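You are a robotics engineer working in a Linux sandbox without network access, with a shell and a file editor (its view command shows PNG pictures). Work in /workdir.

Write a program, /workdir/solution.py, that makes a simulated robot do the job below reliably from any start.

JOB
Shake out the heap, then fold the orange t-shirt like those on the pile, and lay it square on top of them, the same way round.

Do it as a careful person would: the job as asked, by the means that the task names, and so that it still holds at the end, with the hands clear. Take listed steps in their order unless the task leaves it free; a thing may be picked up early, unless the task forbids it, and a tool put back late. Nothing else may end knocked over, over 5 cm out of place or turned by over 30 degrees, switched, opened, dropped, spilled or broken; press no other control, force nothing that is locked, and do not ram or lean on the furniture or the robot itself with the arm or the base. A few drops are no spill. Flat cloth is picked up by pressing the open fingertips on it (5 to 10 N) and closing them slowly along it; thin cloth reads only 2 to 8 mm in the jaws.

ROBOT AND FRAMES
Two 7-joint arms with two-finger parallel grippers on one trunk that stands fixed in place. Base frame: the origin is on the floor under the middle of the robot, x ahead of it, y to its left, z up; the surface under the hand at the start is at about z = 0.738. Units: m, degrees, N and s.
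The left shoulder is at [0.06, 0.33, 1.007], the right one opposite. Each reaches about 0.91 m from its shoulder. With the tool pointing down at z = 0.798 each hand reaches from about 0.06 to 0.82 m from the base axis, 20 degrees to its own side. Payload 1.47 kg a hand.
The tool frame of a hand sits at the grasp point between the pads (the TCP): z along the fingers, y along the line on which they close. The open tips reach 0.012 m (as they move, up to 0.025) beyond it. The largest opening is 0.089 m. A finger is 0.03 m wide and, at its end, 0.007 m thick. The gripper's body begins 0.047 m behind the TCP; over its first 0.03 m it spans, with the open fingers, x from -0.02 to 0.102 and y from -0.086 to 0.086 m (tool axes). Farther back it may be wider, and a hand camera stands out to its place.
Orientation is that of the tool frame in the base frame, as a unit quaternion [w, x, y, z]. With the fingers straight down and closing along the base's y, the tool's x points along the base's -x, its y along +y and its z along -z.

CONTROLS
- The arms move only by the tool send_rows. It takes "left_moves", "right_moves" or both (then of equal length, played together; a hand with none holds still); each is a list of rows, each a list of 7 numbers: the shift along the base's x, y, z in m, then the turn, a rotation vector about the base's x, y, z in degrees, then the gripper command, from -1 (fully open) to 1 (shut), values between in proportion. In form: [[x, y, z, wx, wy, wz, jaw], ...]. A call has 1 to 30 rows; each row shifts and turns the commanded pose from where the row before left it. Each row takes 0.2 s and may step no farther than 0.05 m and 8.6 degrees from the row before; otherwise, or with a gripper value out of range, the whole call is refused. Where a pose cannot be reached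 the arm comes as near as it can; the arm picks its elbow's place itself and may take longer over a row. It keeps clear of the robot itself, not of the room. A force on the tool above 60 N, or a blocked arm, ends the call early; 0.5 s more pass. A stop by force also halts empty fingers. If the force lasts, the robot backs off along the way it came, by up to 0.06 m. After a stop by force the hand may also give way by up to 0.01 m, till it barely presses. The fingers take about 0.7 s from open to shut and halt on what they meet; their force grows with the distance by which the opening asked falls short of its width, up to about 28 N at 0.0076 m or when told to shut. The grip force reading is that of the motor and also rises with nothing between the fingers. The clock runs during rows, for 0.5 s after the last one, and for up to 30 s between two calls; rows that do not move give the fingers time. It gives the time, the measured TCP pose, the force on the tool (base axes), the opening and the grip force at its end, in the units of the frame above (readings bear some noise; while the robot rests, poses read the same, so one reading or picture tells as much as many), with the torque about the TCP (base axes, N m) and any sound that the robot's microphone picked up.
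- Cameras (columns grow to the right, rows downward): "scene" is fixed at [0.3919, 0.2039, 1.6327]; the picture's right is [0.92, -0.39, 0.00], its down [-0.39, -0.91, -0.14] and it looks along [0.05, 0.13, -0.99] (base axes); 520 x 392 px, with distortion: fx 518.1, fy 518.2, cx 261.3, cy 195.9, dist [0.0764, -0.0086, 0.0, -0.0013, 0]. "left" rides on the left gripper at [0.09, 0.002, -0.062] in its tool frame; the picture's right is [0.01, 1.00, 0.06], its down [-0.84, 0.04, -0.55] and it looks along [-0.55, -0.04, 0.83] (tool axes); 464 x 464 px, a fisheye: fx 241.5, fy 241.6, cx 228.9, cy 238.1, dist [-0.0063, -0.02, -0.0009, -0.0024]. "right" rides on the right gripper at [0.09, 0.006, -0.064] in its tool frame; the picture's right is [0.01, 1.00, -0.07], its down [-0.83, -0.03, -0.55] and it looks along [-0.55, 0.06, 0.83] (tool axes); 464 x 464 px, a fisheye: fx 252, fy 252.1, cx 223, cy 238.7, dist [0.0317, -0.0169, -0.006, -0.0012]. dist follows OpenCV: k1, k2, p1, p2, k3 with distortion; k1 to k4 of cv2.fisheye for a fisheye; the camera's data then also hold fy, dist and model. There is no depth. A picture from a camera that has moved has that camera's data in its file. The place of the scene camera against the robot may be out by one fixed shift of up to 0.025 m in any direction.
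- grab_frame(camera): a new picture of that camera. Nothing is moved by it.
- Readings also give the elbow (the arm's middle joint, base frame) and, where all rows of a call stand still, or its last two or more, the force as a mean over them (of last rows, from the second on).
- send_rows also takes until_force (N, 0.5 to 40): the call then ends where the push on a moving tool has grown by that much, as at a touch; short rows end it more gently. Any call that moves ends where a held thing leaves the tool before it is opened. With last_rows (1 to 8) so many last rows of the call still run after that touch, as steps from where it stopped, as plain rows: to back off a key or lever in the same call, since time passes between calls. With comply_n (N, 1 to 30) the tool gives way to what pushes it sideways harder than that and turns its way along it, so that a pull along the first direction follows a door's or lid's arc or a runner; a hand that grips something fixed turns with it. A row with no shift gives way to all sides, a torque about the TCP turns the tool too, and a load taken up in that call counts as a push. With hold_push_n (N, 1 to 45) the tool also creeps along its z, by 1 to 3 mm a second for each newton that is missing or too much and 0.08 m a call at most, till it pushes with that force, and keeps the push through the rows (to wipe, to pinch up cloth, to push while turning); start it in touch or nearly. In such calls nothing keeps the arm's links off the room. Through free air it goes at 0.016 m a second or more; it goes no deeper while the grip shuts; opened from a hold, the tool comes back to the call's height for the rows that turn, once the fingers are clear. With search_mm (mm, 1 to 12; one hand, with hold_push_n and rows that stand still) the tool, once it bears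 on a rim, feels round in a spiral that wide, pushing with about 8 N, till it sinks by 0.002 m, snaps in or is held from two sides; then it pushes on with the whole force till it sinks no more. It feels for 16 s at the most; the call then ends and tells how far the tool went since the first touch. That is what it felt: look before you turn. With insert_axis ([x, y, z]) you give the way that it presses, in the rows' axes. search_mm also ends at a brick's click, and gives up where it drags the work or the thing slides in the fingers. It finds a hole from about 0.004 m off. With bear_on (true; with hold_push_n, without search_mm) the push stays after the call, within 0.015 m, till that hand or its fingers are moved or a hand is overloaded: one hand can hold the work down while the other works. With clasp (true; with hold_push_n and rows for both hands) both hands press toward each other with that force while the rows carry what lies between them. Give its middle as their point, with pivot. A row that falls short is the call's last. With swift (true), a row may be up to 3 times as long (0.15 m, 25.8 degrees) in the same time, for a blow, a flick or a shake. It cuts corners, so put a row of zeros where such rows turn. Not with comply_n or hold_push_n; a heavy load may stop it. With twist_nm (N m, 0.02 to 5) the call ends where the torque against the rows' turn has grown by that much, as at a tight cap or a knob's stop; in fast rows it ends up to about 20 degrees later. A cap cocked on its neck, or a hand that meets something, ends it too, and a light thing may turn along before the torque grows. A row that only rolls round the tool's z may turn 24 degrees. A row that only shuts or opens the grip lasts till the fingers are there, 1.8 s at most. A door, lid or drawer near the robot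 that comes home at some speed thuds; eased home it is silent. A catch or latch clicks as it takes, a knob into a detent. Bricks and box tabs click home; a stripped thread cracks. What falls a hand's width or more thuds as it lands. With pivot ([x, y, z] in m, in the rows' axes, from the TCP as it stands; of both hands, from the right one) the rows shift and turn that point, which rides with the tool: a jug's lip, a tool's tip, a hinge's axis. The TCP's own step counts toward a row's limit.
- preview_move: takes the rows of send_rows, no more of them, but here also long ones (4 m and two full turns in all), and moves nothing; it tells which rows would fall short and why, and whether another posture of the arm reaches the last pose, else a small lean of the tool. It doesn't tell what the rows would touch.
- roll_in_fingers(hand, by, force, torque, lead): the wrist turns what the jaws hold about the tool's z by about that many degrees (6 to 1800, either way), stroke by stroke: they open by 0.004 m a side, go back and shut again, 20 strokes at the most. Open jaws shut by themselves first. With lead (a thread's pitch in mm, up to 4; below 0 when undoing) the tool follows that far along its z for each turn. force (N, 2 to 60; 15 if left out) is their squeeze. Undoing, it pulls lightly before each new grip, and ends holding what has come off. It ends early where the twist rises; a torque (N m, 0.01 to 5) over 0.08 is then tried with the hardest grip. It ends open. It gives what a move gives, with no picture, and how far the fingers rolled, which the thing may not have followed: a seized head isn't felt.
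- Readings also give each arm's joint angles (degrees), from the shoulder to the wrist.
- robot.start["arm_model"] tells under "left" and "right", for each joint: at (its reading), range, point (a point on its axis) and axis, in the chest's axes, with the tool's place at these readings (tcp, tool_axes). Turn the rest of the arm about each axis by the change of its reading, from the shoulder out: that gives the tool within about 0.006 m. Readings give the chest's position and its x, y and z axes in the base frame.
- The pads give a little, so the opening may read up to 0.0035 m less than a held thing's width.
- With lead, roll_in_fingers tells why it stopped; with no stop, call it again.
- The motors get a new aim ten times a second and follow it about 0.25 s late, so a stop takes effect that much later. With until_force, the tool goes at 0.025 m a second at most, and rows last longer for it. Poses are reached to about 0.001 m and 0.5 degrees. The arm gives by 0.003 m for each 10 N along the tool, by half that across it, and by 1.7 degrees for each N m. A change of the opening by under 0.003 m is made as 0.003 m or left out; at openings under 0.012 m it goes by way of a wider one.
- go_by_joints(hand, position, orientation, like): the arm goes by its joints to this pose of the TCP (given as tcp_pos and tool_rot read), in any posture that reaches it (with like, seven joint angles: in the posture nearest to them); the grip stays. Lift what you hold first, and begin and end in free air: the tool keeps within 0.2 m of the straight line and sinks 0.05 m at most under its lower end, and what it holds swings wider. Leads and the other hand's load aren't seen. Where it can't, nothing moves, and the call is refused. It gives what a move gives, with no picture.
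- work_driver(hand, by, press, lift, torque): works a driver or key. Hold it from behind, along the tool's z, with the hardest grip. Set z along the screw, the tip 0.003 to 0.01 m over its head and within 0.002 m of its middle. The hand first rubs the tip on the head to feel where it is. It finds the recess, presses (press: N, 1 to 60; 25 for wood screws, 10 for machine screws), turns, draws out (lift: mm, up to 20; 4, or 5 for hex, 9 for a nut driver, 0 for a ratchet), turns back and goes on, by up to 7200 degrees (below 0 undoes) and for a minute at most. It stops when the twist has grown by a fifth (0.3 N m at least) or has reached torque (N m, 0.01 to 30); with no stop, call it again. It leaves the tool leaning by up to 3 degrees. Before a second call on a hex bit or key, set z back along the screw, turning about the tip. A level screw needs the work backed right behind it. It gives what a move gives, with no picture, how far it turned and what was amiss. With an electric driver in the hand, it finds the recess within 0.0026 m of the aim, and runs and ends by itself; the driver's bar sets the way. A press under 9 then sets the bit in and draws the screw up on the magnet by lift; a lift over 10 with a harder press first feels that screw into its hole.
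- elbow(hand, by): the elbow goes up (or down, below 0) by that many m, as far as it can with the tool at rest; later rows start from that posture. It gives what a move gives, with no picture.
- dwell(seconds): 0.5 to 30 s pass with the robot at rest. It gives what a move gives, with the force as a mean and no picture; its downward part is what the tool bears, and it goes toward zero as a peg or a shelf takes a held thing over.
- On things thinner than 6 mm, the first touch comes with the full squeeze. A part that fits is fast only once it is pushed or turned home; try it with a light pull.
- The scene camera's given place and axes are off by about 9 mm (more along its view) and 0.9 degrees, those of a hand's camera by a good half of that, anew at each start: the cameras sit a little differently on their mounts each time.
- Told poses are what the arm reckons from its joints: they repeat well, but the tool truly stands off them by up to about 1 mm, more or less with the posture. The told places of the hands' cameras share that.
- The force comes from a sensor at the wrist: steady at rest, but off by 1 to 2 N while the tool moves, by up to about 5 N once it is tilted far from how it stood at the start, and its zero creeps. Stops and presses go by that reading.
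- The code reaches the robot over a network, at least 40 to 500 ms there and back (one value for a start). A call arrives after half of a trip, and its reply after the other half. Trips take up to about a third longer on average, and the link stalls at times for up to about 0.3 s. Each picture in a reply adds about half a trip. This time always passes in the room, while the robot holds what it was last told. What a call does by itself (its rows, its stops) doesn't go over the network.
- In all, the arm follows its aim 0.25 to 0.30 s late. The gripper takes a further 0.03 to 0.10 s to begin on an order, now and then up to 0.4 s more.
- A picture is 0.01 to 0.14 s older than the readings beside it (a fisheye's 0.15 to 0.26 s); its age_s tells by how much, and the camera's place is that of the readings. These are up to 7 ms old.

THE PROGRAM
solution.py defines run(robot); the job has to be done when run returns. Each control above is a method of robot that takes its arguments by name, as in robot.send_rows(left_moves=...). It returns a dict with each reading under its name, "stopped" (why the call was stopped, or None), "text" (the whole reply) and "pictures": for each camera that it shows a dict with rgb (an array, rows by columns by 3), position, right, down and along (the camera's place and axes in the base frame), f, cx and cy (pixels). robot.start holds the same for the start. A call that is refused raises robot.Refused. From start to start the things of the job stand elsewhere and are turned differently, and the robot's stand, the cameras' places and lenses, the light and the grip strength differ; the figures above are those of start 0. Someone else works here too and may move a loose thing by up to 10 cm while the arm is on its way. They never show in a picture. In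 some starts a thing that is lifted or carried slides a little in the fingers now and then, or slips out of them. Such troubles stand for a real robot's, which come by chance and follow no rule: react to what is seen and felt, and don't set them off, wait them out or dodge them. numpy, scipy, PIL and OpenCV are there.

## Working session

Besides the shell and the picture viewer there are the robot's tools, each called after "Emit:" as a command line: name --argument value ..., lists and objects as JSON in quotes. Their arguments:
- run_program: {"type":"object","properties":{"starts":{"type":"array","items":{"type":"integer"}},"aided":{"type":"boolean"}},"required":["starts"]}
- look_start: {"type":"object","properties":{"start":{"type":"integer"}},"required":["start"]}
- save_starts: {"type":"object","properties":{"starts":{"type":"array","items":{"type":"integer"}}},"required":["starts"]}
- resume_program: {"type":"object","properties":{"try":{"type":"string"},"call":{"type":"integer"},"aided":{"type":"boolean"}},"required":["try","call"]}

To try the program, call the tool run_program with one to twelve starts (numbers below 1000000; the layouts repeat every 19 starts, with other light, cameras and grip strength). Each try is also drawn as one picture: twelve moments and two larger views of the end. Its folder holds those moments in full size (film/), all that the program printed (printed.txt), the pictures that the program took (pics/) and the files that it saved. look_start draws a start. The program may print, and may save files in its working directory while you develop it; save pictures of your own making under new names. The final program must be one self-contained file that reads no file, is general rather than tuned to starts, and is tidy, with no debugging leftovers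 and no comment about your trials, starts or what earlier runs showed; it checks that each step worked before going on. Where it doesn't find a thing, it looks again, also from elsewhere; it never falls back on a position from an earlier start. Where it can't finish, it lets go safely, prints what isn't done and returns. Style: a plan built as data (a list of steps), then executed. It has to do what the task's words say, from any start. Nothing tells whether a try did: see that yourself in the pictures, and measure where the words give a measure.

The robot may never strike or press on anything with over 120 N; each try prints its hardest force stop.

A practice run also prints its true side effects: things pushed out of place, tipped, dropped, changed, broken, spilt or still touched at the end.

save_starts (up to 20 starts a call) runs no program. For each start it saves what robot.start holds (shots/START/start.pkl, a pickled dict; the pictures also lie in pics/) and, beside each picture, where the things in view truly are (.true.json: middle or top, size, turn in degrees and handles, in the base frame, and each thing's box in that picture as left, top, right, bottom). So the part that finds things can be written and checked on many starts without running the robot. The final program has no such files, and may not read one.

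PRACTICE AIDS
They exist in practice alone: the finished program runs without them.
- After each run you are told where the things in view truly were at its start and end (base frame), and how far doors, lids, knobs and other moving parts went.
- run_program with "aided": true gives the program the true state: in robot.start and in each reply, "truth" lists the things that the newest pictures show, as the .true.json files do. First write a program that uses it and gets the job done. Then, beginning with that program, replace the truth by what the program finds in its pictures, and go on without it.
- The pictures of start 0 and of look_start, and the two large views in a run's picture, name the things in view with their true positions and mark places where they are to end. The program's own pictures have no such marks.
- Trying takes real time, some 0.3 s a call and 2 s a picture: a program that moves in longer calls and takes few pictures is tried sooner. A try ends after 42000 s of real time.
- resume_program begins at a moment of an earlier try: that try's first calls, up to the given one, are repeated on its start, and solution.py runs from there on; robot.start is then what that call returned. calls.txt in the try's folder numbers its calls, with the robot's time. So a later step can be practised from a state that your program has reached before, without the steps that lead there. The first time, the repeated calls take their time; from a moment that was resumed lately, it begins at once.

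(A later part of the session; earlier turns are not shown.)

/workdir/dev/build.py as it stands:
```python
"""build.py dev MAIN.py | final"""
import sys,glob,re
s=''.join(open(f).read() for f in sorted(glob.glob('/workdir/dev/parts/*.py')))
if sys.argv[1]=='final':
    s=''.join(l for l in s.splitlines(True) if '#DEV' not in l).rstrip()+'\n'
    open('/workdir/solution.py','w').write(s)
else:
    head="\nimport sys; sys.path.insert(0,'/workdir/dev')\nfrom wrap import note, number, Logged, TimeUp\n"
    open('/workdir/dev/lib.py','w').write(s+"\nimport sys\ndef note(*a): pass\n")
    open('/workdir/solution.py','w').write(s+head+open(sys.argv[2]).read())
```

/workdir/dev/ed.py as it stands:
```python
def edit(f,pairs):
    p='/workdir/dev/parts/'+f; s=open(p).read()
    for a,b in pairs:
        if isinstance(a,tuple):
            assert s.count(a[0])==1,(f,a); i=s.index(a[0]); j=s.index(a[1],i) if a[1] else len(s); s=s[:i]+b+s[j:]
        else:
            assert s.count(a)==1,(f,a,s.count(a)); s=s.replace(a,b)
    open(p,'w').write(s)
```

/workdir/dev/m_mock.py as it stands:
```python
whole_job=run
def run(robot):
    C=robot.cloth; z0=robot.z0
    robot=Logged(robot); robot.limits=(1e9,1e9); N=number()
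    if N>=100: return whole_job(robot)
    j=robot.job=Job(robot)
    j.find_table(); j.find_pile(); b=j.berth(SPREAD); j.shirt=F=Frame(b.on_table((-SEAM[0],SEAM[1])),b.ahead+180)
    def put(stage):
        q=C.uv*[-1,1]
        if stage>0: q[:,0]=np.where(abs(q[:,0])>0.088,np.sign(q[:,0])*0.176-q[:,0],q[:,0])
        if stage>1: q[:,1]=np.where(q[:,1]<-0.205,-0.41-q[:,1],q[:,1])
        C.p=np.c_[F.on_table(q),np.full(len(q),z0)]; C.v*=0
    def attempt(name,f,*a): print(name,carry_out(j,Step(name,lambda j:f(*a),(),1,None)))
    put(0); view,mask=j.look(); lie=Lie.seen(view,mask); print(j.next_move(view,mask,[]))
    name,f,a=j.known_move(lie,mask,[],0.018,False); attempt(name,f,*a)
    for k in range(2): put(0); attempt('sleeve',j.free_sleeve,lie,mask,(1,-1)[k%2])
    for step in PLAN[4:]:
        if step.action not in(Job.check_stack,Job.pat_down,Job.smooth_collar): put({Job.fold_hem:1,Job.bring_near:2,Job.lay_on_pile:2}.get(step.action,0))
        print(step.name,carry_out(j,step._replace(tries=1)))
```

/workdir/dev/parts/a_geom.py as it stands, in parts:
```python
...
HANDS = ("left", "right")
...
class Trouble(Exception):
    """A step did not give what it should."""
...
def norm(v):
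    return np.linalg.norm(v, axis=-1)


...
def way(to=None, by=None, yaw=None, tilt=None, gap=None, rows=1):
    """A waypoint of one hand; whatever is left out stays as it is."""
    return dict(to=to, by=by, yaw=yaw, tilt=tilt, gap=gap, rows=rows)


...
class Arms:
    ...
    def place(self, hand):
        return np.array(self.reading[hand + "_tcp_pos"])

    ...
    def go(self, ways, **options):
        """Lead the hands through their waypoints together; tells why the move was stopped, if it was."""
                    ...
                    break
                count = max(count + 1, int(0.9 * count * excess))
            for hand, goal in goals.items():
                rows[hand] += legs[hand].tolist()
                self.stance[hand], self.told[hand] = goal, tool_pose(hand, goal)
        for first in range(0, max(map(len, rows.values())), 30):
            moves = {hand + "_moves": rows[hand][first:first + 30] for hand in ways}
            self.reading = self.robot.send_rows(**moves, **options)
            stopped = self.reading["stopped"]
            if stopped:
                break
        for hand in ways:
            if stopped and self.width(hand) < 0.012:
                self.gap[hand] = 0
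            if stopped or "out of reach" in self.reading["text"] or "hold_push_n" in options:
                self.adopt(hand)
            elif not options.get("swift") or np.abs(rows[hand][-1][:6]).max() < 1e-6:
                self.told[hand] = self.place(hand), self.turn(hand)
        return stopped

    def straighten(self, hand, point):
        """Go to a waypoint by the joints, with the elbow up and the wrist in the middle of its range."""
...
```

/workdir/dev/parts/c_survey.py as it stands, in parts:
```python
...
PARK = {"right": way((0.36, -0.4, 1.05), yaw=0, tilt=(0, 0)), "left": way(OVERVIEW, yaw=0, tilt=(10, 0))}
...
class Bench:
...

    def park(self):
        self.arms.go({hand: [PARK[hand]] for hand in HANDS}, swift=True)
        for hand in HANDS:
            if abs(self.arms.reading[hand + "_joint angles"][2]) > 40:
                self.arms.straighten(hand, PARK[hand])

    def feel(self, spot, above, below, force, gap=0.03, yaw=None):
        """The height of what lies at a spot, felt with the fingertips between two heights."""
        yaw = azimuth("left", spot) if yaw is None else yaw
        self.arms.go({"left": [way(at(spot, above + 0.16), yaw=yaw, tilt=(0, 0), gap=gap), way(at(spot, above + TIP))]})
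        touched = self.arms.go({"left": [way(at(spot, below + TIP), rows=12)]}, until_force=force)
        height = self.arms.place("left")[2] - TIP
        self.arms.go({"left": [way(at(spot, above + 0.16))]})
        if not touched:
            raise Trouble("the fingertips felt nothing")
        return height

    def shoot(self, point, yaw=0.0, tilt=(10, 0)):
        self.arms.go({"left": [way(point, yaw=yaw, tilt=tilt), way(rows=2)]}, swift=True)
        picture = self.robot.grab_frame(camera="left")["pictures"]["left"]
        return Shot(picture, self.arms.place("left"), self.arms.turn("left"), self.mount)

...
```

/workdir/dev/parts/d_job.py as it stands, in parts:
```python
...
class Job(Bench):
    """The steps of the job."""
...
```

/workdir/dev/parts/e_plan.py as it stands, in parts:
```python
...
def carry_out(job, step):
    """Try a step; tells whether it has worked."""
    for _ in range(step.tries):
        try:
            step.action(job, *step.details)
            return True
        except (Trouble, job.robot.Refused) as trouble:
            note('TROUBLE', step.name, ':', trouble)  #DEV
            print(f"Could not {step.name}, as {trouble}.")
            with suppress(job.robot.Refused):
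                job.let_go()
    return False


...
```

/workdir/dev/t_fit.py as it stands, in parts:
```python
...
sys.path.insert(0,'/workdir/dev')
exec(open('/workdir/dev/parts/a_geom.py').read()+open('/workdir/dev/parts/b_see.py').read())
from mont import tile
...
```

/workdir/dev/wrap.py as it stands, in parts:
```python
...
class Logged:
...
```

```bash
cd /workdir && grep -B8 -A6 "^\[144\]" runs/019_start95/log.txt | sed 's/out of reach, approached as far as the arm can//g' | cut -c1-380; echo; grep -B8 -A6 "^\[357\]" runs/018_start85/log.txt | sed 's/out of reach, approached as far as the arm can//g' | cut -c1-380; cat dev/mock.py
```

```text
   TRUTH strip open 0.47 own [[0.722, 0.351, 0.752], [0.717, 0.353, 0.781], [0.435, 0.404, 0.759], [0.423, 0.337, 0.747]] neck [0.334, 0.392, 0.742] top 0.781 size None
fold_hem (0.0028334529773095425, -0.37013877014044433) (-0.0076015461522108965, -0.06843671765305843)
[138] fold_hem/turn_over/pinch real 1 t=282.7  l:[0.7304, 0.3603, 0.9118] F[0.4, 0.4, 2.6] w0.0622 q[-8, 47, 11, 58, -9, 76, 86]
[139] fold_hem/turn_over/pinch real 11 t=285.0  l:[0.7301, 0.3593, 0.785] F[-0.1, 0.3, -0.2] w0.0622 q[-7, 58, 9, 59, -9, 68, 86]
[140] fold_hem/turn_over/pinch real 25 t=287.3 stopped in row 4 (left hand): the force on the tool changed by as much as was asked; the c l:[0.7306, 0.3585, 0.7624] F[-0.3, 0.3, 1.6] w0.0622 q[-7, 60, 8, 59, -9, 67, 87]
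[141] fold_hem/turn_over/pinch real 42 t=290.0  l:[0.7013, 0.3606, 0.7685] F[2.5, -0.1, 5.2] w0.0085 q[-8, 51, 8, 74, -9, 60, 87]
[142] fold_hem/turn_over/carry real 62 t=293.7  l:[0.383, 0.3788, 0.7895] F[1.4, -0.5, -0.4] w0.0081 q[22, -6, -22, 158, 126, 1, -42]
[143] fold_hem/turn_over/carry real 40 t=297.2  l:[0.3447, 0.3822, 0.8874] F[0.7, -0.7, -0.8] w0.0281 q[62, -46, -53, 154, 125, -45, -47]
[144] fold_hem/park real 2 t=301.0  l:[0.4034, 0.5148, 1.1993] F[0.5, -0.2, -0.9] w0.0281 q[99, -21, -104, 64, 163, -95, -176] r:[0.3588, -0.3996, 1.0498] F[-0.4, -0.2, -0.2] w0.0278 q[-6, -34, -5, 134, -3, 80, -10] EXTRA['left hand : row 4 (row 4: joint 6, 7 at its end (1 is at the shoulder); short by 0.09 m and 18.0 degrees)']
145 go_by_joints fold_hem/park/straighten REFUSED it found no way there; nothing moved
[146] fold_hem/folded_packet/look/find_shirt/shoot real 1 t=302.5  l:[0.4034, 0.5147, 1.1993] F[0.5, -0.2, -0.7] w0.0281 q[99, -21, -104, 64, 163, -95, -176] EXTRA['left hand : row 1 (row 1: joint 6, 7 at its end (1 is at the shoulder); short by 0.09 m and 18.0 degrees)']
[147] fold_hem/folded_packet/look/find_shirt/shoot real 1
CHECK packet [0.4384 0.3775] 177.8159 [0.184  0.2195] 0.9876 0.0114
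NECK [0.01   0.1053] 0.0017
[148] bring_near/folded_packet/look/find_shirt/shoot real 1 t=304.2  l:[0.4034, 0.5147, 1.1993] F[0.3, -0.3, -0.7] w0.0281 q[99, -21, -104, 64, 163, -95, -176] EXTRA['left hand : row 1 (row 1: joint 6, 7 at its end (1 is at the shoulder); short by 0.09 m and 18.0 degrees)']

[350] spread/shake_open/pinch real 14 t=642.8 stopped in row 4 (left hand): the force on the tool changed by as much as was asked; the c l:[0.3635, 0.5462, 0.7687] F[-0.6, 0.2, 2.5] w0.0396 q[-55, 6, 19, 149, -4, 25, 53] EXTRA['stops so far: 2']
[351] spread/shake_open/pinch real 17 t=644.2 stopped in row 4 (right hand): the force on the tool changed by as much as was asked; the  r:[0.3123, 0.2946, 0.7709] F[0.9, 0.5, 0.2] w0.0405 q[70, 48, -3, 83, 7, 42, -23] EXTRA['stops so far: 2']
[352] spread/shake_open/pinch real 27 t=646.1  l:[0.3841, 0.5456, 0.7693] F[-2.3, 0.0, 6.7] w0.0032 q[-53, 8, 19, 146, -6, 26, 56] r:[0.33, 0.2954, 0.771] F[-1.9, -0.8, 6.2] w0.0044 q[68, 49, -2, 80, 7, 43, -24] EXTRA['stops so far: 2']
[353] spread/shake_open/carry real 34 t=648.6  l:[0.4501, 0.5038, 1.1437] F[-0.4, 0.2, -0.3] w0.0032 q[-49, -9, 22, 96, 3, 92, 60] r:[0.4102, 0.2604, 1.1425] F[0.4, 0.5, -0.9] w0.0044 q[59, 26, -1, 61, 6, 68, -30] EXTRA['stops so far: 2']
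[354] spread/shake_open/carry real 25 t=650.6 stopped in row 7 (right hand): the force on the tool changed by as much as was asked; the  l:[0.4539, 0.5229, 1.1449] F[-0.7, -2.8, -0.1] w0.0032 q[-49, -6, 21, 94, 2, 92, 59] r:[0.4058, 0.2425, 1.1443] F[1.1, 3.0, -0.7] w0.0044 q[58, 26, -1, 59, 6, 74, -30] EXTRA['stops so far: 2']
span 0.2774
[355] spread/shake_open real 23 t=652.5  l:[0.4562, 0.5377, 1.1597] F[-0.7, -1.7, -0.5] w0.0032 q[-47, -4, 19, 89, 1, 94, 58] r:[0.4092, 0.2629, 1.1586] F[1.3, 2.4, -2.6] w0.0044 q[58, 27, 1, 57, 4, 71, -29] EXTRA['stops so far: 2']
[356] spread/shake_open/carry real 81 t=660.3  l:[0.3183, 0.5604, 0.8336] F[0.4, 0.7, -0.4] w0.0281 q[-73, -16, 25, 160, 57, 34, -9] r:[0.2698, 0.2855, 0.8328] F[0.4, 0.4, -0.6] w0.0281 q[88, 33, -16, 103, -8, 26, -4] EXTRA['stops so far: 2']
[357] spread/shake_open/carry real 1 t=661.3  l:[0.3175, 0.5597, 0.8541] F[0.4, 0.7, -0.2] w0.0281 q[-76, -21, 26, 160, 54, 39, -6] r:[0.27, 0.2847, 0.854] F[0.3, 0.4, -0.7] w0.0281 q[88, 31, -16, 102, -8, 29, -5] EXTRA['left hand : row 1 (row 1: the arm would meet the other arm; short by 0.024 m and 0.0 degrees)', 'right hand : row 1 (row 1: the arm would meet the other arm; s
[358] spread/shake_open/park real 1 t=663.1  l:[0.4199, 0.5507, 1.2804] F[0.1, 0.6, 0.1] w0.0281 q[-66, -6, 27, 71, 9, 105, -35] r:[0.3592, -0.3992, 1.0489] F[0.8, -0.2, -0.6] w0.0281 q[46, -49, -39, 132, -28, 89, 17] EXTRA['stops so far: 2']
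[359] spread/look/find_shirt/shoot real 1 t=664.4  l:[0.4202, 0.5508, 1.2805] F[0.1, 0.3, 0.1] w0.0281 q[-66, -6, 27, 71, 9, 106, -35] EXTRA['stops so far: 2']
[360] spread/look/find_shirt/shoot real 1
   TRUTH look open 0.9 own [[0.73, 0.531, 0.743], [0.682, 0.231, 0.744], [0.364, 0.192, 0.752], [0.463, 0.603, 0.746]] neck [0.296, 0.435, 0.743] top 0.77 size None
STATE area 0.9815 fit (0.004140526536236256, array([ 0.4943,  0.4043,  1.4245,  6.1625,  0.1787, -0.0297,  0.0286, -0.0338]), -1) True
SHORT [0.0023 0.0008] [0.0489 0.0085]
"""kinematic stand-in: catches crashes, refusals, reach and joint limit trouble"""
import sys,pickle,glob,numpy as np,os,json
sys.path.insert(0,'/workdir/dev')
from scipy.spatial.transform import Rotation as Rot
def rot(a,t):
    K=np.array([[0,-a[2],a[1]],[a[2],0,-a[0]],[-a[1],a[0],0]]); return np.eye(3)+np.sin(t)*K+(1-np.cos(t))*K@K
class Arm:
    def __init__(s,m):
        s.at=np.radians(m['at']); s.rng=np.radians(m['range']); s.pt=np.array(m['point'])+[0,0,1.007]; s.ax=np.array(m['axis']); s.ax/=np.linalg.norm(s.ax,axis=1)[:,None]
        s.tcp=np.array(m['tcp'])+[0,0,1.007]; s.R=Rot.from_matrix(np.array(m['tool_axes']).T).as_matrix(); s.q=s.at.copy()
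    def fk(s,q):
        R=np.eye(3); t=np.zeros(3); pts=[];axs=[]
        for i in range(7):
            pts.append(R@s.pt[i]+t); axs.append(R@s.ax[i])
            Q=rot(s.ax[i],q[i]-s.at[i]); t=t+R@(s.pt[i]-Q@s.pt[i]); R=R@Q
        return R@s.tcp+t,R@s.R,np.array(pts),np.array(axs)
    def ik(s,p,R,it=25):
        q=s.q.copy()
        for _ in range(it):
            pp,RR,pts,axs=s.fk(q)
            e=np.r_[p-pp,0.3*Rot.from_matrix(R@RR.T).as_rotvec()]
            if np.linalg.norm(e)<1e-4: break
            J=np.vstack([np.cross(axs,pp-pts).T,0.3*axs.T])
            dq=J.T@np.linalg.solve(J@J.T+(1e-4+0.3*np.linalg.norm(e))*np.eye(6),e)
            q=np.clip(q+dq*min(1,0.3/np.abs(dq).max()),s.rng[:,0],s.rng[:,1])
        s.q=q; return np.linalg.norm(e)
class Mock:
    class Refused(Exception): pass
    def __init__(s,n,pics=None,out=sys.stdout):
        s.start=pickle.load(open(f'/workdir/shots/{n}/start.pkl','rb')); s.out=out
        s.truth=s.start['truth']=json.load(open(f'/workdir/shots/{n}/pics/000_scene.true.json'))['things']
        s.z0=min(c[2] for c in s.truth[0]['own_corners'])-0.001
        s.arm={h:Arm(s.start['arm_model'][h]) for h in('left','right')}
        s.cmd={h:s.arm[h].fk(s.arm[h].q)[:2] for h in s.arm}; s.w={h:0.089 for h in s.arm}; s.t=0; s.pics=pics; s.n=0
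    def reply(s,stopped=None):
        s.n+=1
        r=dict(stopped=stopped,text='',time_s=round(s.t,1),truth=s.truth,pictures={})
        for h,a in s.arm.items():
            p,R,pts,_=a.fk(a.q); q=Rot.from_matrix(R).as_quat()
            r.update({h+'_tcp_pos':np.round(p,4).tolist(),h+'_tool_rot':[q[3],*q[:3]],h+'_ft_force':[0,0,0],h+'_mean force':[0,0,0],h+'_grip_width':round(max(s.w[h],0.004),4),h+'_finger_force':27 if s.w[h]<0.004 else 0,h+'_joint angles':np.degrees(a.q).tolist(),h+'_elbow':pts[3].tolist()})
        return r
    def send_rows(s,left_moves=None,right_moves=None,swift=False,until_force=None,**kw):
        mv={h:m for h,m in(('left',left_moves),('right',right_moves)) if m is not None}
        n={len(m) for m in mv.values()}; assert len(n)==1; n=n.pop(); assert 1<=n<=30
        json.dumps(mv); k=3 if swift else 1; s.t+=0.8; worst={}
        for i in range(n):
            s.t+=0.2
            for h,m in mv.items():
                r=np.array(m[i]); assert np.linalg.norm(r[:3])<=0.05*k+1e-9 and np.linalg.norm(r[3:6])<=8.6*k and abs(r[6])<=1,r
                p,R=s.cmd[h]; p=p+r[:3]; R=Rot.from_rotvec(np.radians(r[3:6])).as_matrix()@R
                s.w[h]=(1-r[6])*0.0445
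                low=p[2]+0.0245*R[2,2]-0.015*abs(R[2,0]); hit=low<s.z0
                if hit and until_force: p[2]+=s.z0-low
                elif low<s.z0-0.003: print('MOCK: into table',s.n+1,h,p,file=s.out)
                s.cmd[h]=(p,R); e=s.arm[h].ik(p,R)
                if e>max(0.003,worst.get(h,(0,))[0]): worst[h]=(round(e,3),np.round(p,3),np.round(np.degrees(s.arm[h].q)))
                if hit and until_force: return s.reply('force')
            if until_force and i==4 and abs(r[2])<0.001: return s.reply('force')
        if worst and s.n>getattr(s,'said',-9)+3: s.said=s.n; print('MOCK: short',s.n+1,worst,file=s.out)
        return s.reply()
    def go_by_joints(s,hand,position,orientation,like=None):
        R=Rot.from_quat([*orientation[1:],orientation[0]]).as_matrix(); a=s.arm[hand]
        if like is not None: a.q=np.radians(like)
        s.cmd[hand]=(np.array(position),R); e=a.ik(np.array(position),R,200); s.t+=3
        if e>0.003: raise s.Refused('no')
        return s.reply()
    def dwell(s,seconds): s.t+=seconds+0.8; return s.reply()
    def grab_frame(s,camera):
        s.n+=1
        p=pickle.load(open(s.pics,'rb'))
        return dict(stopped=None,text='taken',pictures={camera:p},truth=p['truth'])
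if __name__=='__main__':
    import importlib.util
    for n in sys.argv[2:]:
        os.makedirs(f'/tmp/runs/x_start{n}',exist_ok=True); os.chdir(f'/tmp/runs/x_start{n}')
        spec=importlib.util.spec_from_file_location('sol','/workdir/solution.py'); m=importlib.util.module_from_spec(spec); spec.loader.exec_module(m)
        r=Mock(int(n)%19,sys.argv[1]); m.run(r); print(n,'ok',round(r.t))
```

```bash
cd /workdir && python3 - <<'E'
import sys; sys.path.insert(0,'dev')
from ed import edit
edit('a_geom.py',[
('''            stopped = self.reading["stopped"]
            if stopped:
                break
''','''            stopped, fell_short = self.reading["stopped"], "out of reach" in self.reading["text"]
            if stopped or fell_short:
                break
'''),
('''if stopped or "out of reach" in self.reading["text"] or "hold_push_n" in options:''','''if stopped or fell_short or "hold_push_n" in options:'''),
])
edit('c_survey.py',[
(('    def park(self):','    def feel('),'''    def parked(self, hand):
        return norm(self.arms.place(hand) - PARK[hand]["to"]) < 0.05

    def park(self):
        """Take both hands out of the way; if the arms hinder each other, one by one and farther from the trunk."""
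        self.arms.go({hand: [PARK[hand]] for hand in HANDS}, swift=True)
        for hand in HANDS:
            if not self.parked(hand):
                self.arms.go({hand: [way(by=(0.09, 0, 0.01)), PARK[hand]]})
            if not self.parked(hand) or abs(self.arms.reading[hand + "_joint angles"][2]) > 40:
                self.arms.straighten(hand, PARK[hand])
        if not self.parked("right"):
            raise Trouble("the right arm did not get out of the way")

'''),
('''    def shoot(self, point, yaw=0.0, tilt=(10, 0)):
''','''    def shoot(self, point, yaw=0.0, tilt=(10, 0)):
        if not self.parked("right"):
            self.park()
'''),
])
edit('e_plan.py',[('with suppress(job.robot.Refused):','with suppress(Trouble, job.robot.Refused):')])
E
cat > dev/m_park.py <<'E'
def run(robot):
    robot=Logged(robot); robot.limits=(1e9,1e9); j=Job(robot); j.table=0.75
    j.arms.gap={h:0.028 for h in HANDS}
    try: j.park()
    except Trouble as e: print('TROUBLE',e)
    print([j.parked(h) for h in HANDS]); print(open('log.txt').read())
E
python3 dev/build.py dev dev/m_mock.py && timeout 500 python3 dev/mock2.py 15 | tail -25; python3 dev/build.py dev dev/m_park.py
```

```text
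       [-0.072, -0.062],
       [-0.084, -0.074],
       [-0.11 , -0.063]]), 'span': 0.28, 'slack': 0.975, 'lean': {'left': [(35, 0), (0, 25)], 'right': [(0, 0), (-12, 11)]}, 'next': (0, 0.01)}))
shoulders True
sleeve True
sleeve True
Could not fold in one corner of the hem, as the hem's corner did not stay folded in.
fold in one corner of the hem False
Could not fold in one side and its sleeve, as the side did not stay folded in.
fold in one side and its sleeve False
Could not fold in the other corner of the hem, as the hem's corner did not stay folded in.
fold in the other corner of the hem False
Could not fold in the other side and its sleeve, as the side did not stay folded in.
fold in the other side and its sleeve False
Could not fold the hem up to the shoulders, as the folded shirt is not of the pile's size and shape.
fold the hem up to the shoulders False
Could not bring it within reach of both hands, as the folded shirt is not of the pile's size and shape.
bring it within reach of both hands False
look at the pile again True
Could not lay the shirt on the pile, as the folded shirt is not of the pile's size and shape.
lay the shirt on the pile False
pat it down True
smooth its collar True
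see that it lies neatly on the pile True
15 ok 254 mount [ 0.0054  0.0005 -0.0068  0.0027 -0.0028  0.0053] pile [0.417 0.167] -14.6 0.75
```

Emit:
resume_program --try "024_start110" --call 93

```text
start 110: the program ran to its end; ended at 192 s after 3 calls; force stops 0; side effects: none; picture: runs/025_start110/film.png
truly, at the start (base frame, m): orange t-shirt middle [0.455, 0.41, 0.783], its own corners (two of the hem, then the upper outer ends) [[0.46, 0.34, 0.751], [0.467, 0.38, 0.751], [0.39, 0.461, 0.751], [0.563, 0.403, 0.751]], the middle of its top edge [0.421, 0.462, 0.766], 20% lying open; folded orange t-shirt middle [0.417, 0.168, 0.779]; folded orange t-shirt middle [0.424, 0.172, 0.76]
truly, at the end (base frame, m): orange t-shirt middle [0.541, 0.499, 0.755], its own corners (two of the hem, then the upper outer ends) [[0.811, 0.545, 0.752], [0.676, 0.28, 0.762], [0.377, 0.338, 0.751], [0.555, 0.734, 0.759]], the middle of its top edge [0.369, 0.576, 0.752], 94% lying open
[True, True]
[1] park real 1 t=183.9  l:[0.4295, 0.6877, 0.9147] F[-0.5, -0.2, 0.3] w0.0279 q[-21, 9, -32, 119, 34, 52, -20] r:[0.3033, 0.4274, 0.8369] F[-0.4, 0.4, 0.0] w0.0279 q[86, 57, -18, 69, -9, 22, 23] EXTRA['right hand out of reach, approached as far as the arm can: row 1 (row 1: the arm would meet the other arm; short by 0.135 m and 12.0 degrees)']
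[2] park real 2 t=187.5  l:[0.4197, 0.5502, 1.2796] F[-0.4, -0.9, 0.4] w0.0279 q[-9, -5, -23, 71, 3, 105, -31]
[3] park real 3 t=192.3  r:[0.3591, -0.3998, 1.0503] F[-0.2, 0.4, 0.0] w0.0279 q[38, -44, -36, 132, -24, 87, 12]
```

```bash
cd /workdir && python3 dev/build.py final && cp solution.py dev/final_v3.py && mkdir -p dev/bak026 && cp dev/parts/*.py dev/bak026/ && grep -n 'note(\|sys\.\|DEV\|show(\|open(' solution.py; diff dev/final_v2.py solution.py; python3 -m pyflakes solution.py 2>&1 | head; python3 -c "import solution"
```

```text
775:    def shake_open(self, grips, layout):
167,168c167,168
<             stopped = self.reading["stopped"]
<             if stopped:
---
>             stopped, fell_short = self.reading["stopped"], "out of reach" in self.reading["text"]
>             if stopped or fell_short:
173c173
<             if stopped or "out of reach" in self.reading["text"] or "hold_push_n" in options:
---
>             if stopped or fell_short or "hold_push_n" in options:
536a537,539
>     def parked(self, hand):
>         return norm(self.arms.place(hand) - PARK[hand]["to"]) < 0.05
> 
537a541
>         """Take both hands out of the way; if the arms hinder each other, one by one and farther from the trunk."""
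540c544,546
<             if abs(self.arms.reading[hand + "_joint angles"][2]) > 40:
---
>             if not self.parked(hand):
>                 self.arms.go({hand: [way(by=(0.09, 0, 0.01)), PARK[hand]]})
>             if not self.parked(hand) or abs(self.arms.reading[hand + "_joint angles"][2]) > 40:
541a548,549
>         if not self.parked("right"):
>             raise Trouble("the right arm did not get out of the way")
554a563,564
>         if not self.parked("right"):
>             self.park()
1127c1137
<             with suppress(job.robot.Refused):
---
>             with suppress(Trouble, job.robot.Refused):
python3.13: No module named pyflakes
```

Emit:
run_program --starts '[145,146,147,152,153,154,155,160,162,163,167,186]'

```text
start 145: the program ran to its end; ended at 453 s after 235 calls; force stops 0; side effects: none; picture: runs/026_start145/film.png
truly, at the start (base frame, m): orange t-shirt middle [0.467, 0.289, 0.756], its own corners (two of the hem, then the upper outer ends) [[0.436, 0.22, 0.733], [0.388, 0.262, 0.733], [0.397, 0.366, 0.733], [0.503, 0.205, 0.733]], the middle of its top edge [0.482, 0.363, 0.742], 24% lying open; folded orange t-shirt middle [0.549, 0.015, 0.762]; folded orange t-shirt middle [0.553, 0.023, 0.742]
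truly, at the end (base frame, m): orange t-shirt middle [0.537, 0.017, 0.772], its own corners (two of the hem, then the upper outer ends) [[0.621, 0.034, 0.777], [0.622, 0.03, 0.785], [0.549, 0.064, 0.77], [0.562, -0.032, 0.776]], the middle of its top edge [0.631, 0.032, 0.787], 26% lying open
The shirt lies folded on the pile.

start 146: the program ran to its end; ended at 305 s after 164 calls; force stops 0; side effects: none; picture: runs/026_start146/film.png
truly, at the start (base frame, m): orange t-shirt middle [0.466, 0.354, 0.769], its own corners (two of the hem, then the upper outer ends) [[0.457, 0.31, 0.736], [0.439, 0.361, 0.736], [0.458, 0.47, 0.735], [0.522, 0.313, 0.735]], the middle of its top edge [0.467, 0.384, 0.791], 19% lying open; folded orange t-shirt middle [0.434, -0.008, 0.764]; folded orange t-shirt middle [0.441, -0.002, 0.744]
truly, at the end (base frame, m): orange t-shirt middle [0.429, -0.002, 0.776], its own corners (two of the hem, then the upper outer ends) [[0.523, 0.002, 0.807], [0.507, -0.022, 0.789], [0.447, 0.037, 0.773], [0.431, -0.048, 0.779]], the middle of its top edge [0.517, -0.013, 0.802], 25% lying open
The shirt lies folded on the pile.

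start 147: the program ran to its end; ended at 347 s after 197 calls; force stops 0; side effects: none; picture: runs/026_start147/film.png
truly, at the start (base frame, m): orange t-shirt middle [0.469, 0.378, 0.769], its own corners (two of the hem, then the upper outer ends) [[0.471, 0.32, 0.742], [0.448, 0.371, 0.742], [0.454, 0.463, 0.742], [0.537, 0.335, 0.741]], the middle of its top edge [0.463, 0.446, 0.759], 20% lying open; folded orange t-shirt middle [0.428, 0.065, 0.77]; folded orange t-shirt middle [0.431, 0.073, 0.75]
truly, at the end (base frame, m): orange t-shirt middle [0.419, 0.063, 0.781], its own corners (two of the hem, then the upper outer ends) [[0.504, 0.064, 0.782], [0.498, 0.1, 0.791], [0.409, 0.106, 0.781], [0.44, 0.024, 0.785]], the middle of its top edge [0.508, 0.099, 0.796], 25% lying open
The shirt lies folded on the pile.

start 152: the program ran to its end; ended at 401 s after 222 calls; force stops 0; side effects: none; picture: runs/026_start152/film.png
truly, at the start (base frame, m): orange t-shirt middle [0.524, 0.34, 0.77], its own corners (two of the hem, then the upper outer ends) [[0.446, 0.345, 0.74], [0.518, 0.346, 0.74], [0.562, 0.237, 0.739], [0.479, 0.423, 0.739]], the middle of its top edge [0.605, 0.308, 0.743], 21% lying open; folded orange t-shirt middle [0.486, 0.068, 0.768]; folded orange t-shirt middle [0.489, 0.075, 0.748]
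truly, at the end (base frame, m): orange t-shirt middle [0.471, 0.067, 0.779], its own corners (two of the hem, then the upper outer ends) [[0.556, 0.105, 0.785], [0.568, 0.069, 0.784], [0.479, 0.095, 0.781], [0.504, 0.03, 0.787]], the middle of its top edge [0.571, 0.104, 0.784], 26% lying open
The shirt lies folded on the pile.

start 153: the program ran to its end; ended at 363 s after 188 calls; force stops 0; side effects: none; picture: runs/026_start153/film.png
truly, at the start (base frame, m): orange t-shirt middle [0.48, 0.391, 0.784], its own corners (two of the hem, then the upper outer ends) [[0.473, 0.347, 0.751], [0.453, 0.398, 0.751], [0.471, 0.507, 0.75], [0.537, 0.351, 0.75]], the middle of its top edge [0.481, 0.421, 0.806], 19% lying open; folded orange t-shirt middle [0.44, 0.143, 0.779]; folded orange t-shirt middle [0.445, 0.149, 0.759]
truly, at the end (base frame, m): orange t-shirt middle [0.44, 0.144, 0.791], its own corners (two of the hem, then the upper outer ends) [[0.537, 0.161, 0.805], [0.495, 0.155, 0.797], [0.445, 0.193, 0.788], [0.455, 0.114, 0.792]], the middle of its top edge [0.536, 0.148, 0.813], 25% lying open
The shirt lies folded on the pile.

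start 154: the program ran to its end; ended at 1387 s after 684 calls; force stops 0; side effects: none; picture: runs/026_start154/film.png
truly, at the start (base frame, m): orange t-shirt middle [0.425, 0.317, 0.777], its own corners (two of the hem, then the upper outer ends) [[0.487, 0.31, 0.751], [0.462, 0.292, 0.751], [0.425, 0.234, 0.751], [0.423, 0.4, 0.751]], the middle of its top edge [0.373, 0.266, 0.764], 22% lying open; folded orange t-shirt middle [0.44, 0.075, 0.779]; folded orange t-shirt middle [0.442, 0.083, 0.759]
truly, at the end (base frame, m): orange t-shirt middle [0.431, 0.074, 0.79], its own corners (two of the hem, then the upper outer ends) [[0.522, 0.11, 0.795], [0.513, 0.118, 0.8], [0.4, 0.106, 0.787], [0.433, 0.072, 0.794]], the middle of its top edge [0.519, 0.116, 0.804], 25% lying open
Could not fold the hem up to the shoulders, as the folded shirt is not of the pile's size and shape.
Could not fold the hem up to the shoulders, as the shirt does not lie at its full length.
Could not fold the hem up to the shoulders, as the shirt does not lie at its full length.
The shirt lies folded on the pile.

start 155: the program ran to its end; ended at 400 s after 213 calls; force stops 0; side effects: none; picture: runs/026_start155/film.png
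truly, at the start (base frame, m): orange t-shirt middle [0.424, 0.314, 0.768], its own corners (two of the hem, then the upper outer ends) [[0.399, 0.257, 0.734], [0.407, 0.298, 0.734], [0.48, 0.309, 0.734], [0.466, 0.228, 0.734]], the middle of its top edge [0.431, 0.382, 0.734], 19% lying open; folded orange t-shirt middle [0.409, 0.03, 0.762]; folded orange t-shirt middle [0.414, 0.036, 0.743]
truly, at the end (base frame, m): orange t-shirt middle [0.403, 0.03, 0.776], its own corners (two of the hem, then the upper outer ends) [[0.498, 0.028, 0.791], [0.484, 0.015, 0.79], [0.384, 0.059, 0.771], [0.401, -0.014, 0.777]], the middle of its top edge [0.492, 0.039, 0.793], 25% lying open
The shirt lies folded on the pile.

start 160: the program ran to its end; ended at 1709 s after 878 calls; force stops 0; side effects: none; picture: runs/026_start160/film.png
truly, at the start (base frame, m): orange t-shirt middle [0.486, 0.363, 0.772], its own corners (two of the hem, then the upper outer ends) [[0.56, 0.378, 0.745], [0.492, 0.387, 0.745], [0.406, 0.407, 0.789], [0.538, 0.294, 0.744]], the middle of its top edge [0.397, 0.407, 0.749], 19% lying open; folded orange t-shirt middle [0.492, 0.043, 0.773]; folded orange t-shirt middle [0.499, 0.047, 0.753]
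truly, at the end (base frame, m): orange t-shirt middle [0.476, 0.05, 0.784], its own corners (two of the hem, then the upper outer ends) [[0.567, 0.027, 0.791], [0.542, -0.01, 0.788], [0.487, 0.087, 0.78], [0.469, 0.016, 0.796]], the middle of its top edge [0.573, 0.035, 0.793], 24% lying open
Could not fold the hem up to the shoulders, as the folded shirt is not of the pile's size and shape.
Could not fold the hem up to the shoulders, as the shirt does not lie at its full length.
Could not fold the hem up to the shoulders, as the shirt does not lie at its full length.
Could not fold the hem up to the shoulders, as the folded shirt is not of the pile's size and shape.
Could not fold the hem up to the shoulders, as the shirt does not lie at its full length.
Could not fold the hem up to the shoulders, as the shirt does not lie at its full length.
Could not fold the hem up to the shoulders, as the folded shirt is not of the pile's size and shape.
Could not fold the hem up to the shoulders, as the shirt does not lie at its full length.
Could not fold the hem up to the shoulders, as the shirt does not lie at its full length.
The shirt lies folded on the pile.

start 162: the program ran to its end; ended at 447 s after 238 calls; force stops 0; side effects: none; picture: runs/026_start162/film.png
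truly, at the start (base frame, m): orange t-shirt middle [0.502, 0.371, 0.773], its own corners (two of the hem, then the upper outer ends) [[0.423, 0.371, 0.743], [0.495, 0.377, 0.743], [0.545, 0.27, 0.742], [0.452, 0.451, 0.742]], the middle of its top edge [0.584, 0.345, 0.746], 21% lying open; folded orange t-shirt middle [0.398, 0.067, 0.771]; folded orange t-shirt middle [0.401, 0.075, 0.751]
truly, at the end (base frame, m): orange t-shirt middle [0.39, 0.072, 0.781], its own corners (two of the hem, then the upper outer ends) [[0.481, 0.116, 0.788], [0.475, 0.101, 0.788], [0.387, 0.124, 0.779], [0.411, 0.041, 0.783]], the middle of its top edge [0.483, 0.11, 0.793], 26% lying open
The shirt lies folded on the pile.

start 163: the program ran to its end; ended at 397 s after 227 calls; force stops 0; side effects: none; picture: runs/026_start163/film.png
truly, at the start (base frame, m): orange t-shirt middle [0.446, 0.392, 0.782], its own corners (two of the hem, then the upper outer ends) [[0.507, 0.387, 0.751], [0.458, 0.381, 0.751], [0.395, 0.421, 0.75], [0.504, 0.309, 0.75]], the middle of its top edge [0.397, 0.373, 0.751], 18% lying open; folded orange t-shirt middle [0.504, 0.153, 0.779]; folded orange t-shirt middle [0.509, 0.159, 0.759]
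truly, at the end (base frame, m): orange t-shirt middle [0.493, 0.16, 0.79], its own corners (two of the hem, then the upper outer ends) [[0.554, 0.142, 0.789], [0.567, 0.154, 0.796], [0.488, 0.18, 0.79], [0.523, 0.133, 0.799]], the middle of its top edge [0.607, 0.149, 0.791], 28% lying open
The shirt lies folded on the pile.

start 167: the program ran to its end; ended at 501 s after 273 calls; force stops 0; side effects: none; picture: runs/026_start167/film.png
truly, at the start (base frame, m): orange t-shirt middle [0.455, 0.41, 0.783], its own corners (two of the hem, then the upper outer ends) [[0.46, 0.34, 0.751], [0.467, 0.38, 0.751], [0.39, 0.461, 0.751], [0.563, 0.403, 0.751]], the middle of its top edge [0.421, 0.462, 0.766], 20% lying open; folded orange t-shirt middle [0.417, 0.167, 0.779]; folded orange t-shirt middle [0.424, 0.172, 0.76]
truly, at the end (base frame, m): orange t-shirt middle [0.402, 0.172, 0.789], its own corners (two of the hem, then the upper outer ends) [[0.486, 0.161, 0.797], [0.473, 0.139, 0.791], [0.429, 0.207, 0.786], [0.413, 0.12, 0.793]], the middle of its top edge [0.509, 0.158, 0.797], 27% lying open
The shirt lies folded on the pile.

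start 186: the program ran to its end; ended at 2089 s after 1052 calls; force stops 0; side effects: none; picture: runs/026_start186/film.png
truly, at the start (base frame, m): orange t-shirt middle [0.455, 0.41, 0.783], its own corners (two of the hem, then the upper outer ends) [[0.46, 0.34, 0.751], [0.467, 0.38, 0.751], [0.39, 0.461, 0.751], [0.563, 0.403, 0.751]], the middle of its top edge [0.421, 0.462, 0.766], 20% lying open; folded orange t-shirt middle [0.417, 0.167, 0.779]; folded orange t-shirt middle [0.424, 0.172, 0.76]
truly, at the end (base frame, m): orange t-shirt middle [0.42, 0.172, 0.79], its own corners (two of the hem, then the upper outer ends) [[0.516, 0.162, 0.804], [0.501, 0.15, 0.795], [0.444, 0.214, 0.786], [0.426, 0.118, 0.791]], the middle of its top edge [0.514, 0.147, 0.806], 26% lying open
Could not fold the hem up to the shoulders, as the folded shirt is not of the pile's size and shape.
Could not fold the hem up to the shoulders, as the shirt does not lie at its full length.
Could not fold the hem up to the shoulders, as the shirt does not lie at its full length.
Could not see that it lies neatly on the pile, as the shirt stands out over the pile.
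Letting go to look again, as the cloth slipped from the fingers.
The shirt lies folded on the pile.
```

```bash
cd /workdir && cat dev/t_end.py && python3 dev/t_end.py 026
```

```text
"""t_end.py RUN [k]: end state of final-build runs, from the program's own pictures"""
import sys,glob,json,re,numpy as np,cv2
sys.path.insert(0,'/workdir/dev')
from show import *
from scipy.spatial.transform import Rotation as R
I=lambda x:np.round(np.array(x)*1000).astype(int).tolist()
def pics(d):
    fs=sorted(glob.glob(d+'/pics/*_left.json'),key=lambda f:int(f.split('/')[-1].split('_')[0]))
    return [dict(json.load(open(f)),file=f[:-4]+'png',n=int(f.split('/')[-1].split('_')[0])) for f in fs]
def shot(p,mount=np.zeros(6)):
    q={k:np.array(v) if isinstance(v,list) else v for k,v in p.items()}; q['rgb']=cv2.imread(p['file'])[...,::-1].copy()
    A=np.array([q['right'],q['down'],q['along']]); T=np.array([[0,1,0],[-0.835,0,-0.55],[-0.55,0,0.835]])
    rot=R.from_matrix(A.T@T); return L.Shot(q,q['position']-rot.apply([0.09,0,-0.062]),rot,mount)
def setup(d):
    P=pics(d); k=next(i for i in range(2,len(P)) if P[i]['position'][2]<1.15)
    top=P[k]['position'][2]-0.062-0.24
    views=[L.Map(shot(p),top) for p in P[k:k+7]]; pile=L.folded_shirt(views[0]); mark=pile.on_table((0,-0.03))
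    pat=cv2.getRectSubPix(views[0].colour[...,2].copy(),(55,55),tuple(L.cells(mark)))
    found=[(v.shot,L.match(v,pat,mark)) for v in views]
    mount=L.camera_mount([(s,s.pixels(L.at(x,top))[0]) for s,x in found if x is not None],L.at(mark,top))
    piles=[p for p in P[k+7:] if abs(p['position'][2]-P[k]['position'][2])<0.02]
    stacks=[p for p in P[k+7:] if abs(p['position'][2]-P[k]['position'][2]-0.1)<0.02]
    return P,top,mount,piles,stacks
def flat(s,F,z,k,r=0.14):
    X,Y=np.meshgrid(np.linspace(-r,r,int(2000*r*k)),np.linspace(r,-r,int(2000*r*k))); Q=F.on_table(np.dstack([X,Y]))
    return cv2.remap(s.picture['rgb'][...,::-1].copy(),s.pixels(np.dstack([Q,np.full(X.shape,z)]))[0].astype(np.float32),None,cv2.INTER_CUBIC)
def edge(v,B): return L.outline(max(L.patches(v.cloth,0.01),key=lambda q:L.area(q&B.zone(0))))
if __name__=='__main__':
    k=float(sys.argv[2]) if len(sys.argv)>2 else 1.4; ims=[]; every=len(sys.argv)>3
    for d in sorted(sum((glob.glob(f'/workdir/runs/{r}_start*') for r in sys.argv[1].split(',')),[])):
        P,top,mount,piles,stacks=setup(d)
        B0=L.folded_shirt(L.Map(shot(piles[0],mount),top-0.008))
        for j,pp in enumerate(piles):
            own=[p for p in stacks if p['n']>pp['n'] and (j+1==len(piles) or p['n']<piles[j+1]['n'])]
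            if not own or (j+1<len(piles))!=every: continue
            v=L.Map(shot(pp,mount),top-0.008); B=L.folded_shirt(v); e0=B.own(edge(v,B))
            s=shot(own[-1],mount); e=B.own(edge(L.Map(s,top+0.018),B)); m=B.own(L.GRID[L.Map(s,top+0.022).white&B.zone(0.02)])
            if not len(m): m=np.zeros((1,2))
            print(d.split('start')[1],'lay',j,'over pile: right,collar',I(e.max(0)-e0.max(0)),'left,fold',I(e0.min(0)-e.min(0)),'box',I(B.overhang(B.on_table(e))),'print',I([m[:,0].mean(),np.percentile(m[:,1],98)-np.percentile(B.mark[:,1],98)]),'%.2f'%(len(m)/len(B.mark)),'pile moved',I(B.origin-B0.origin),'%.0f'%(B.ahead-B0.ahead),I(B.size))
            im=flat(s,B,top+0.018,k); px=lambda q:np.round(np.c_[q[:,0]+0.14,0.14-q[:,1]]*1000*k).astype(np.int32)
            cv2.polylines(im,[px(e0)],True,(255,255,0),1); cv2.putText(im,d.split('start')[1]+' lay %d'%j,(3,15),0,0.5,(0,255,255),1); ims.append(im)
    cv2.imwrite('/tmp/m.png',tile(ims,min(len(ims),1700//len(im))))
145 lay 1 over pile: right,collar [-2, -6] left,fold [1, -3] box 4 print [0, 1] 0.94 pile moved [0, 0] 1 [180, 211]
146 lay 1 over pile: right,collar [-7, 5] left,fold [5, -10] box 13 print [-9, 0] 0.87 pile moved [-1, 0] 0 [181, 211]
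147 lay 1 over pile: right,collar [0, -8] left,fold [-2, -10] box 2 print [-1, 4] 1.00 pile moved [0, 1] 1 [181, 213]
152 lay 1 over pile: right,collar [6, -7] left,fold [5, 2] box 9 print [-4, 3] 1.07 pile moved [0, 0] 0 [181, 211]
153 lay 1 over pile: right,collar [4, 6] left,fold [0, -10] box 15 print [-1, 12] 1.00 pile moved [-1, 1] -1 [182, 212]
154 lay 1 over pile: right,collar [-3, -3] left,fold [1, -8] box 4 print [0, 0] 1.00 pile moved [0, -1] -0 [180, 211]
155 lay 1 over pile: right,collar [6, 6] left,fold [4, -10] box 13 print [5, -2] 0.80 pile moved [0, 0] -0 [180, 210]
160 lay 1 over pile: right,collar [1, -7] left,fold [-1, -8] box 3 print [1, 1] 0.91 pile moved [0, 0] -0 [180, 211]
162 lay 1 over pile: right,collar [-5, -1] left,fold [5, -9] box 8 print [-2, 2] 0.97 pile moved [0, 0] 1 [180, 211]
163 lay 1 over pile: right,collar [8, 2] left,fold [10, -8] box 13 print [-11, 17] 0.88 pile moved [0, 0] -0 [185, 216]
167 lay 1 over pile: right,collar [2, -7] left,fold [6, 0] box 8 print [-3, 0] 0.93 pile moved [0, 0] 1 [180, 210]
186 lay 2 over pile: right,collar [0, 5] left,fold [4, -5] box 13 print [-5, 11] 0.93 pile moved [3, 0] -1 [177, 206]
```

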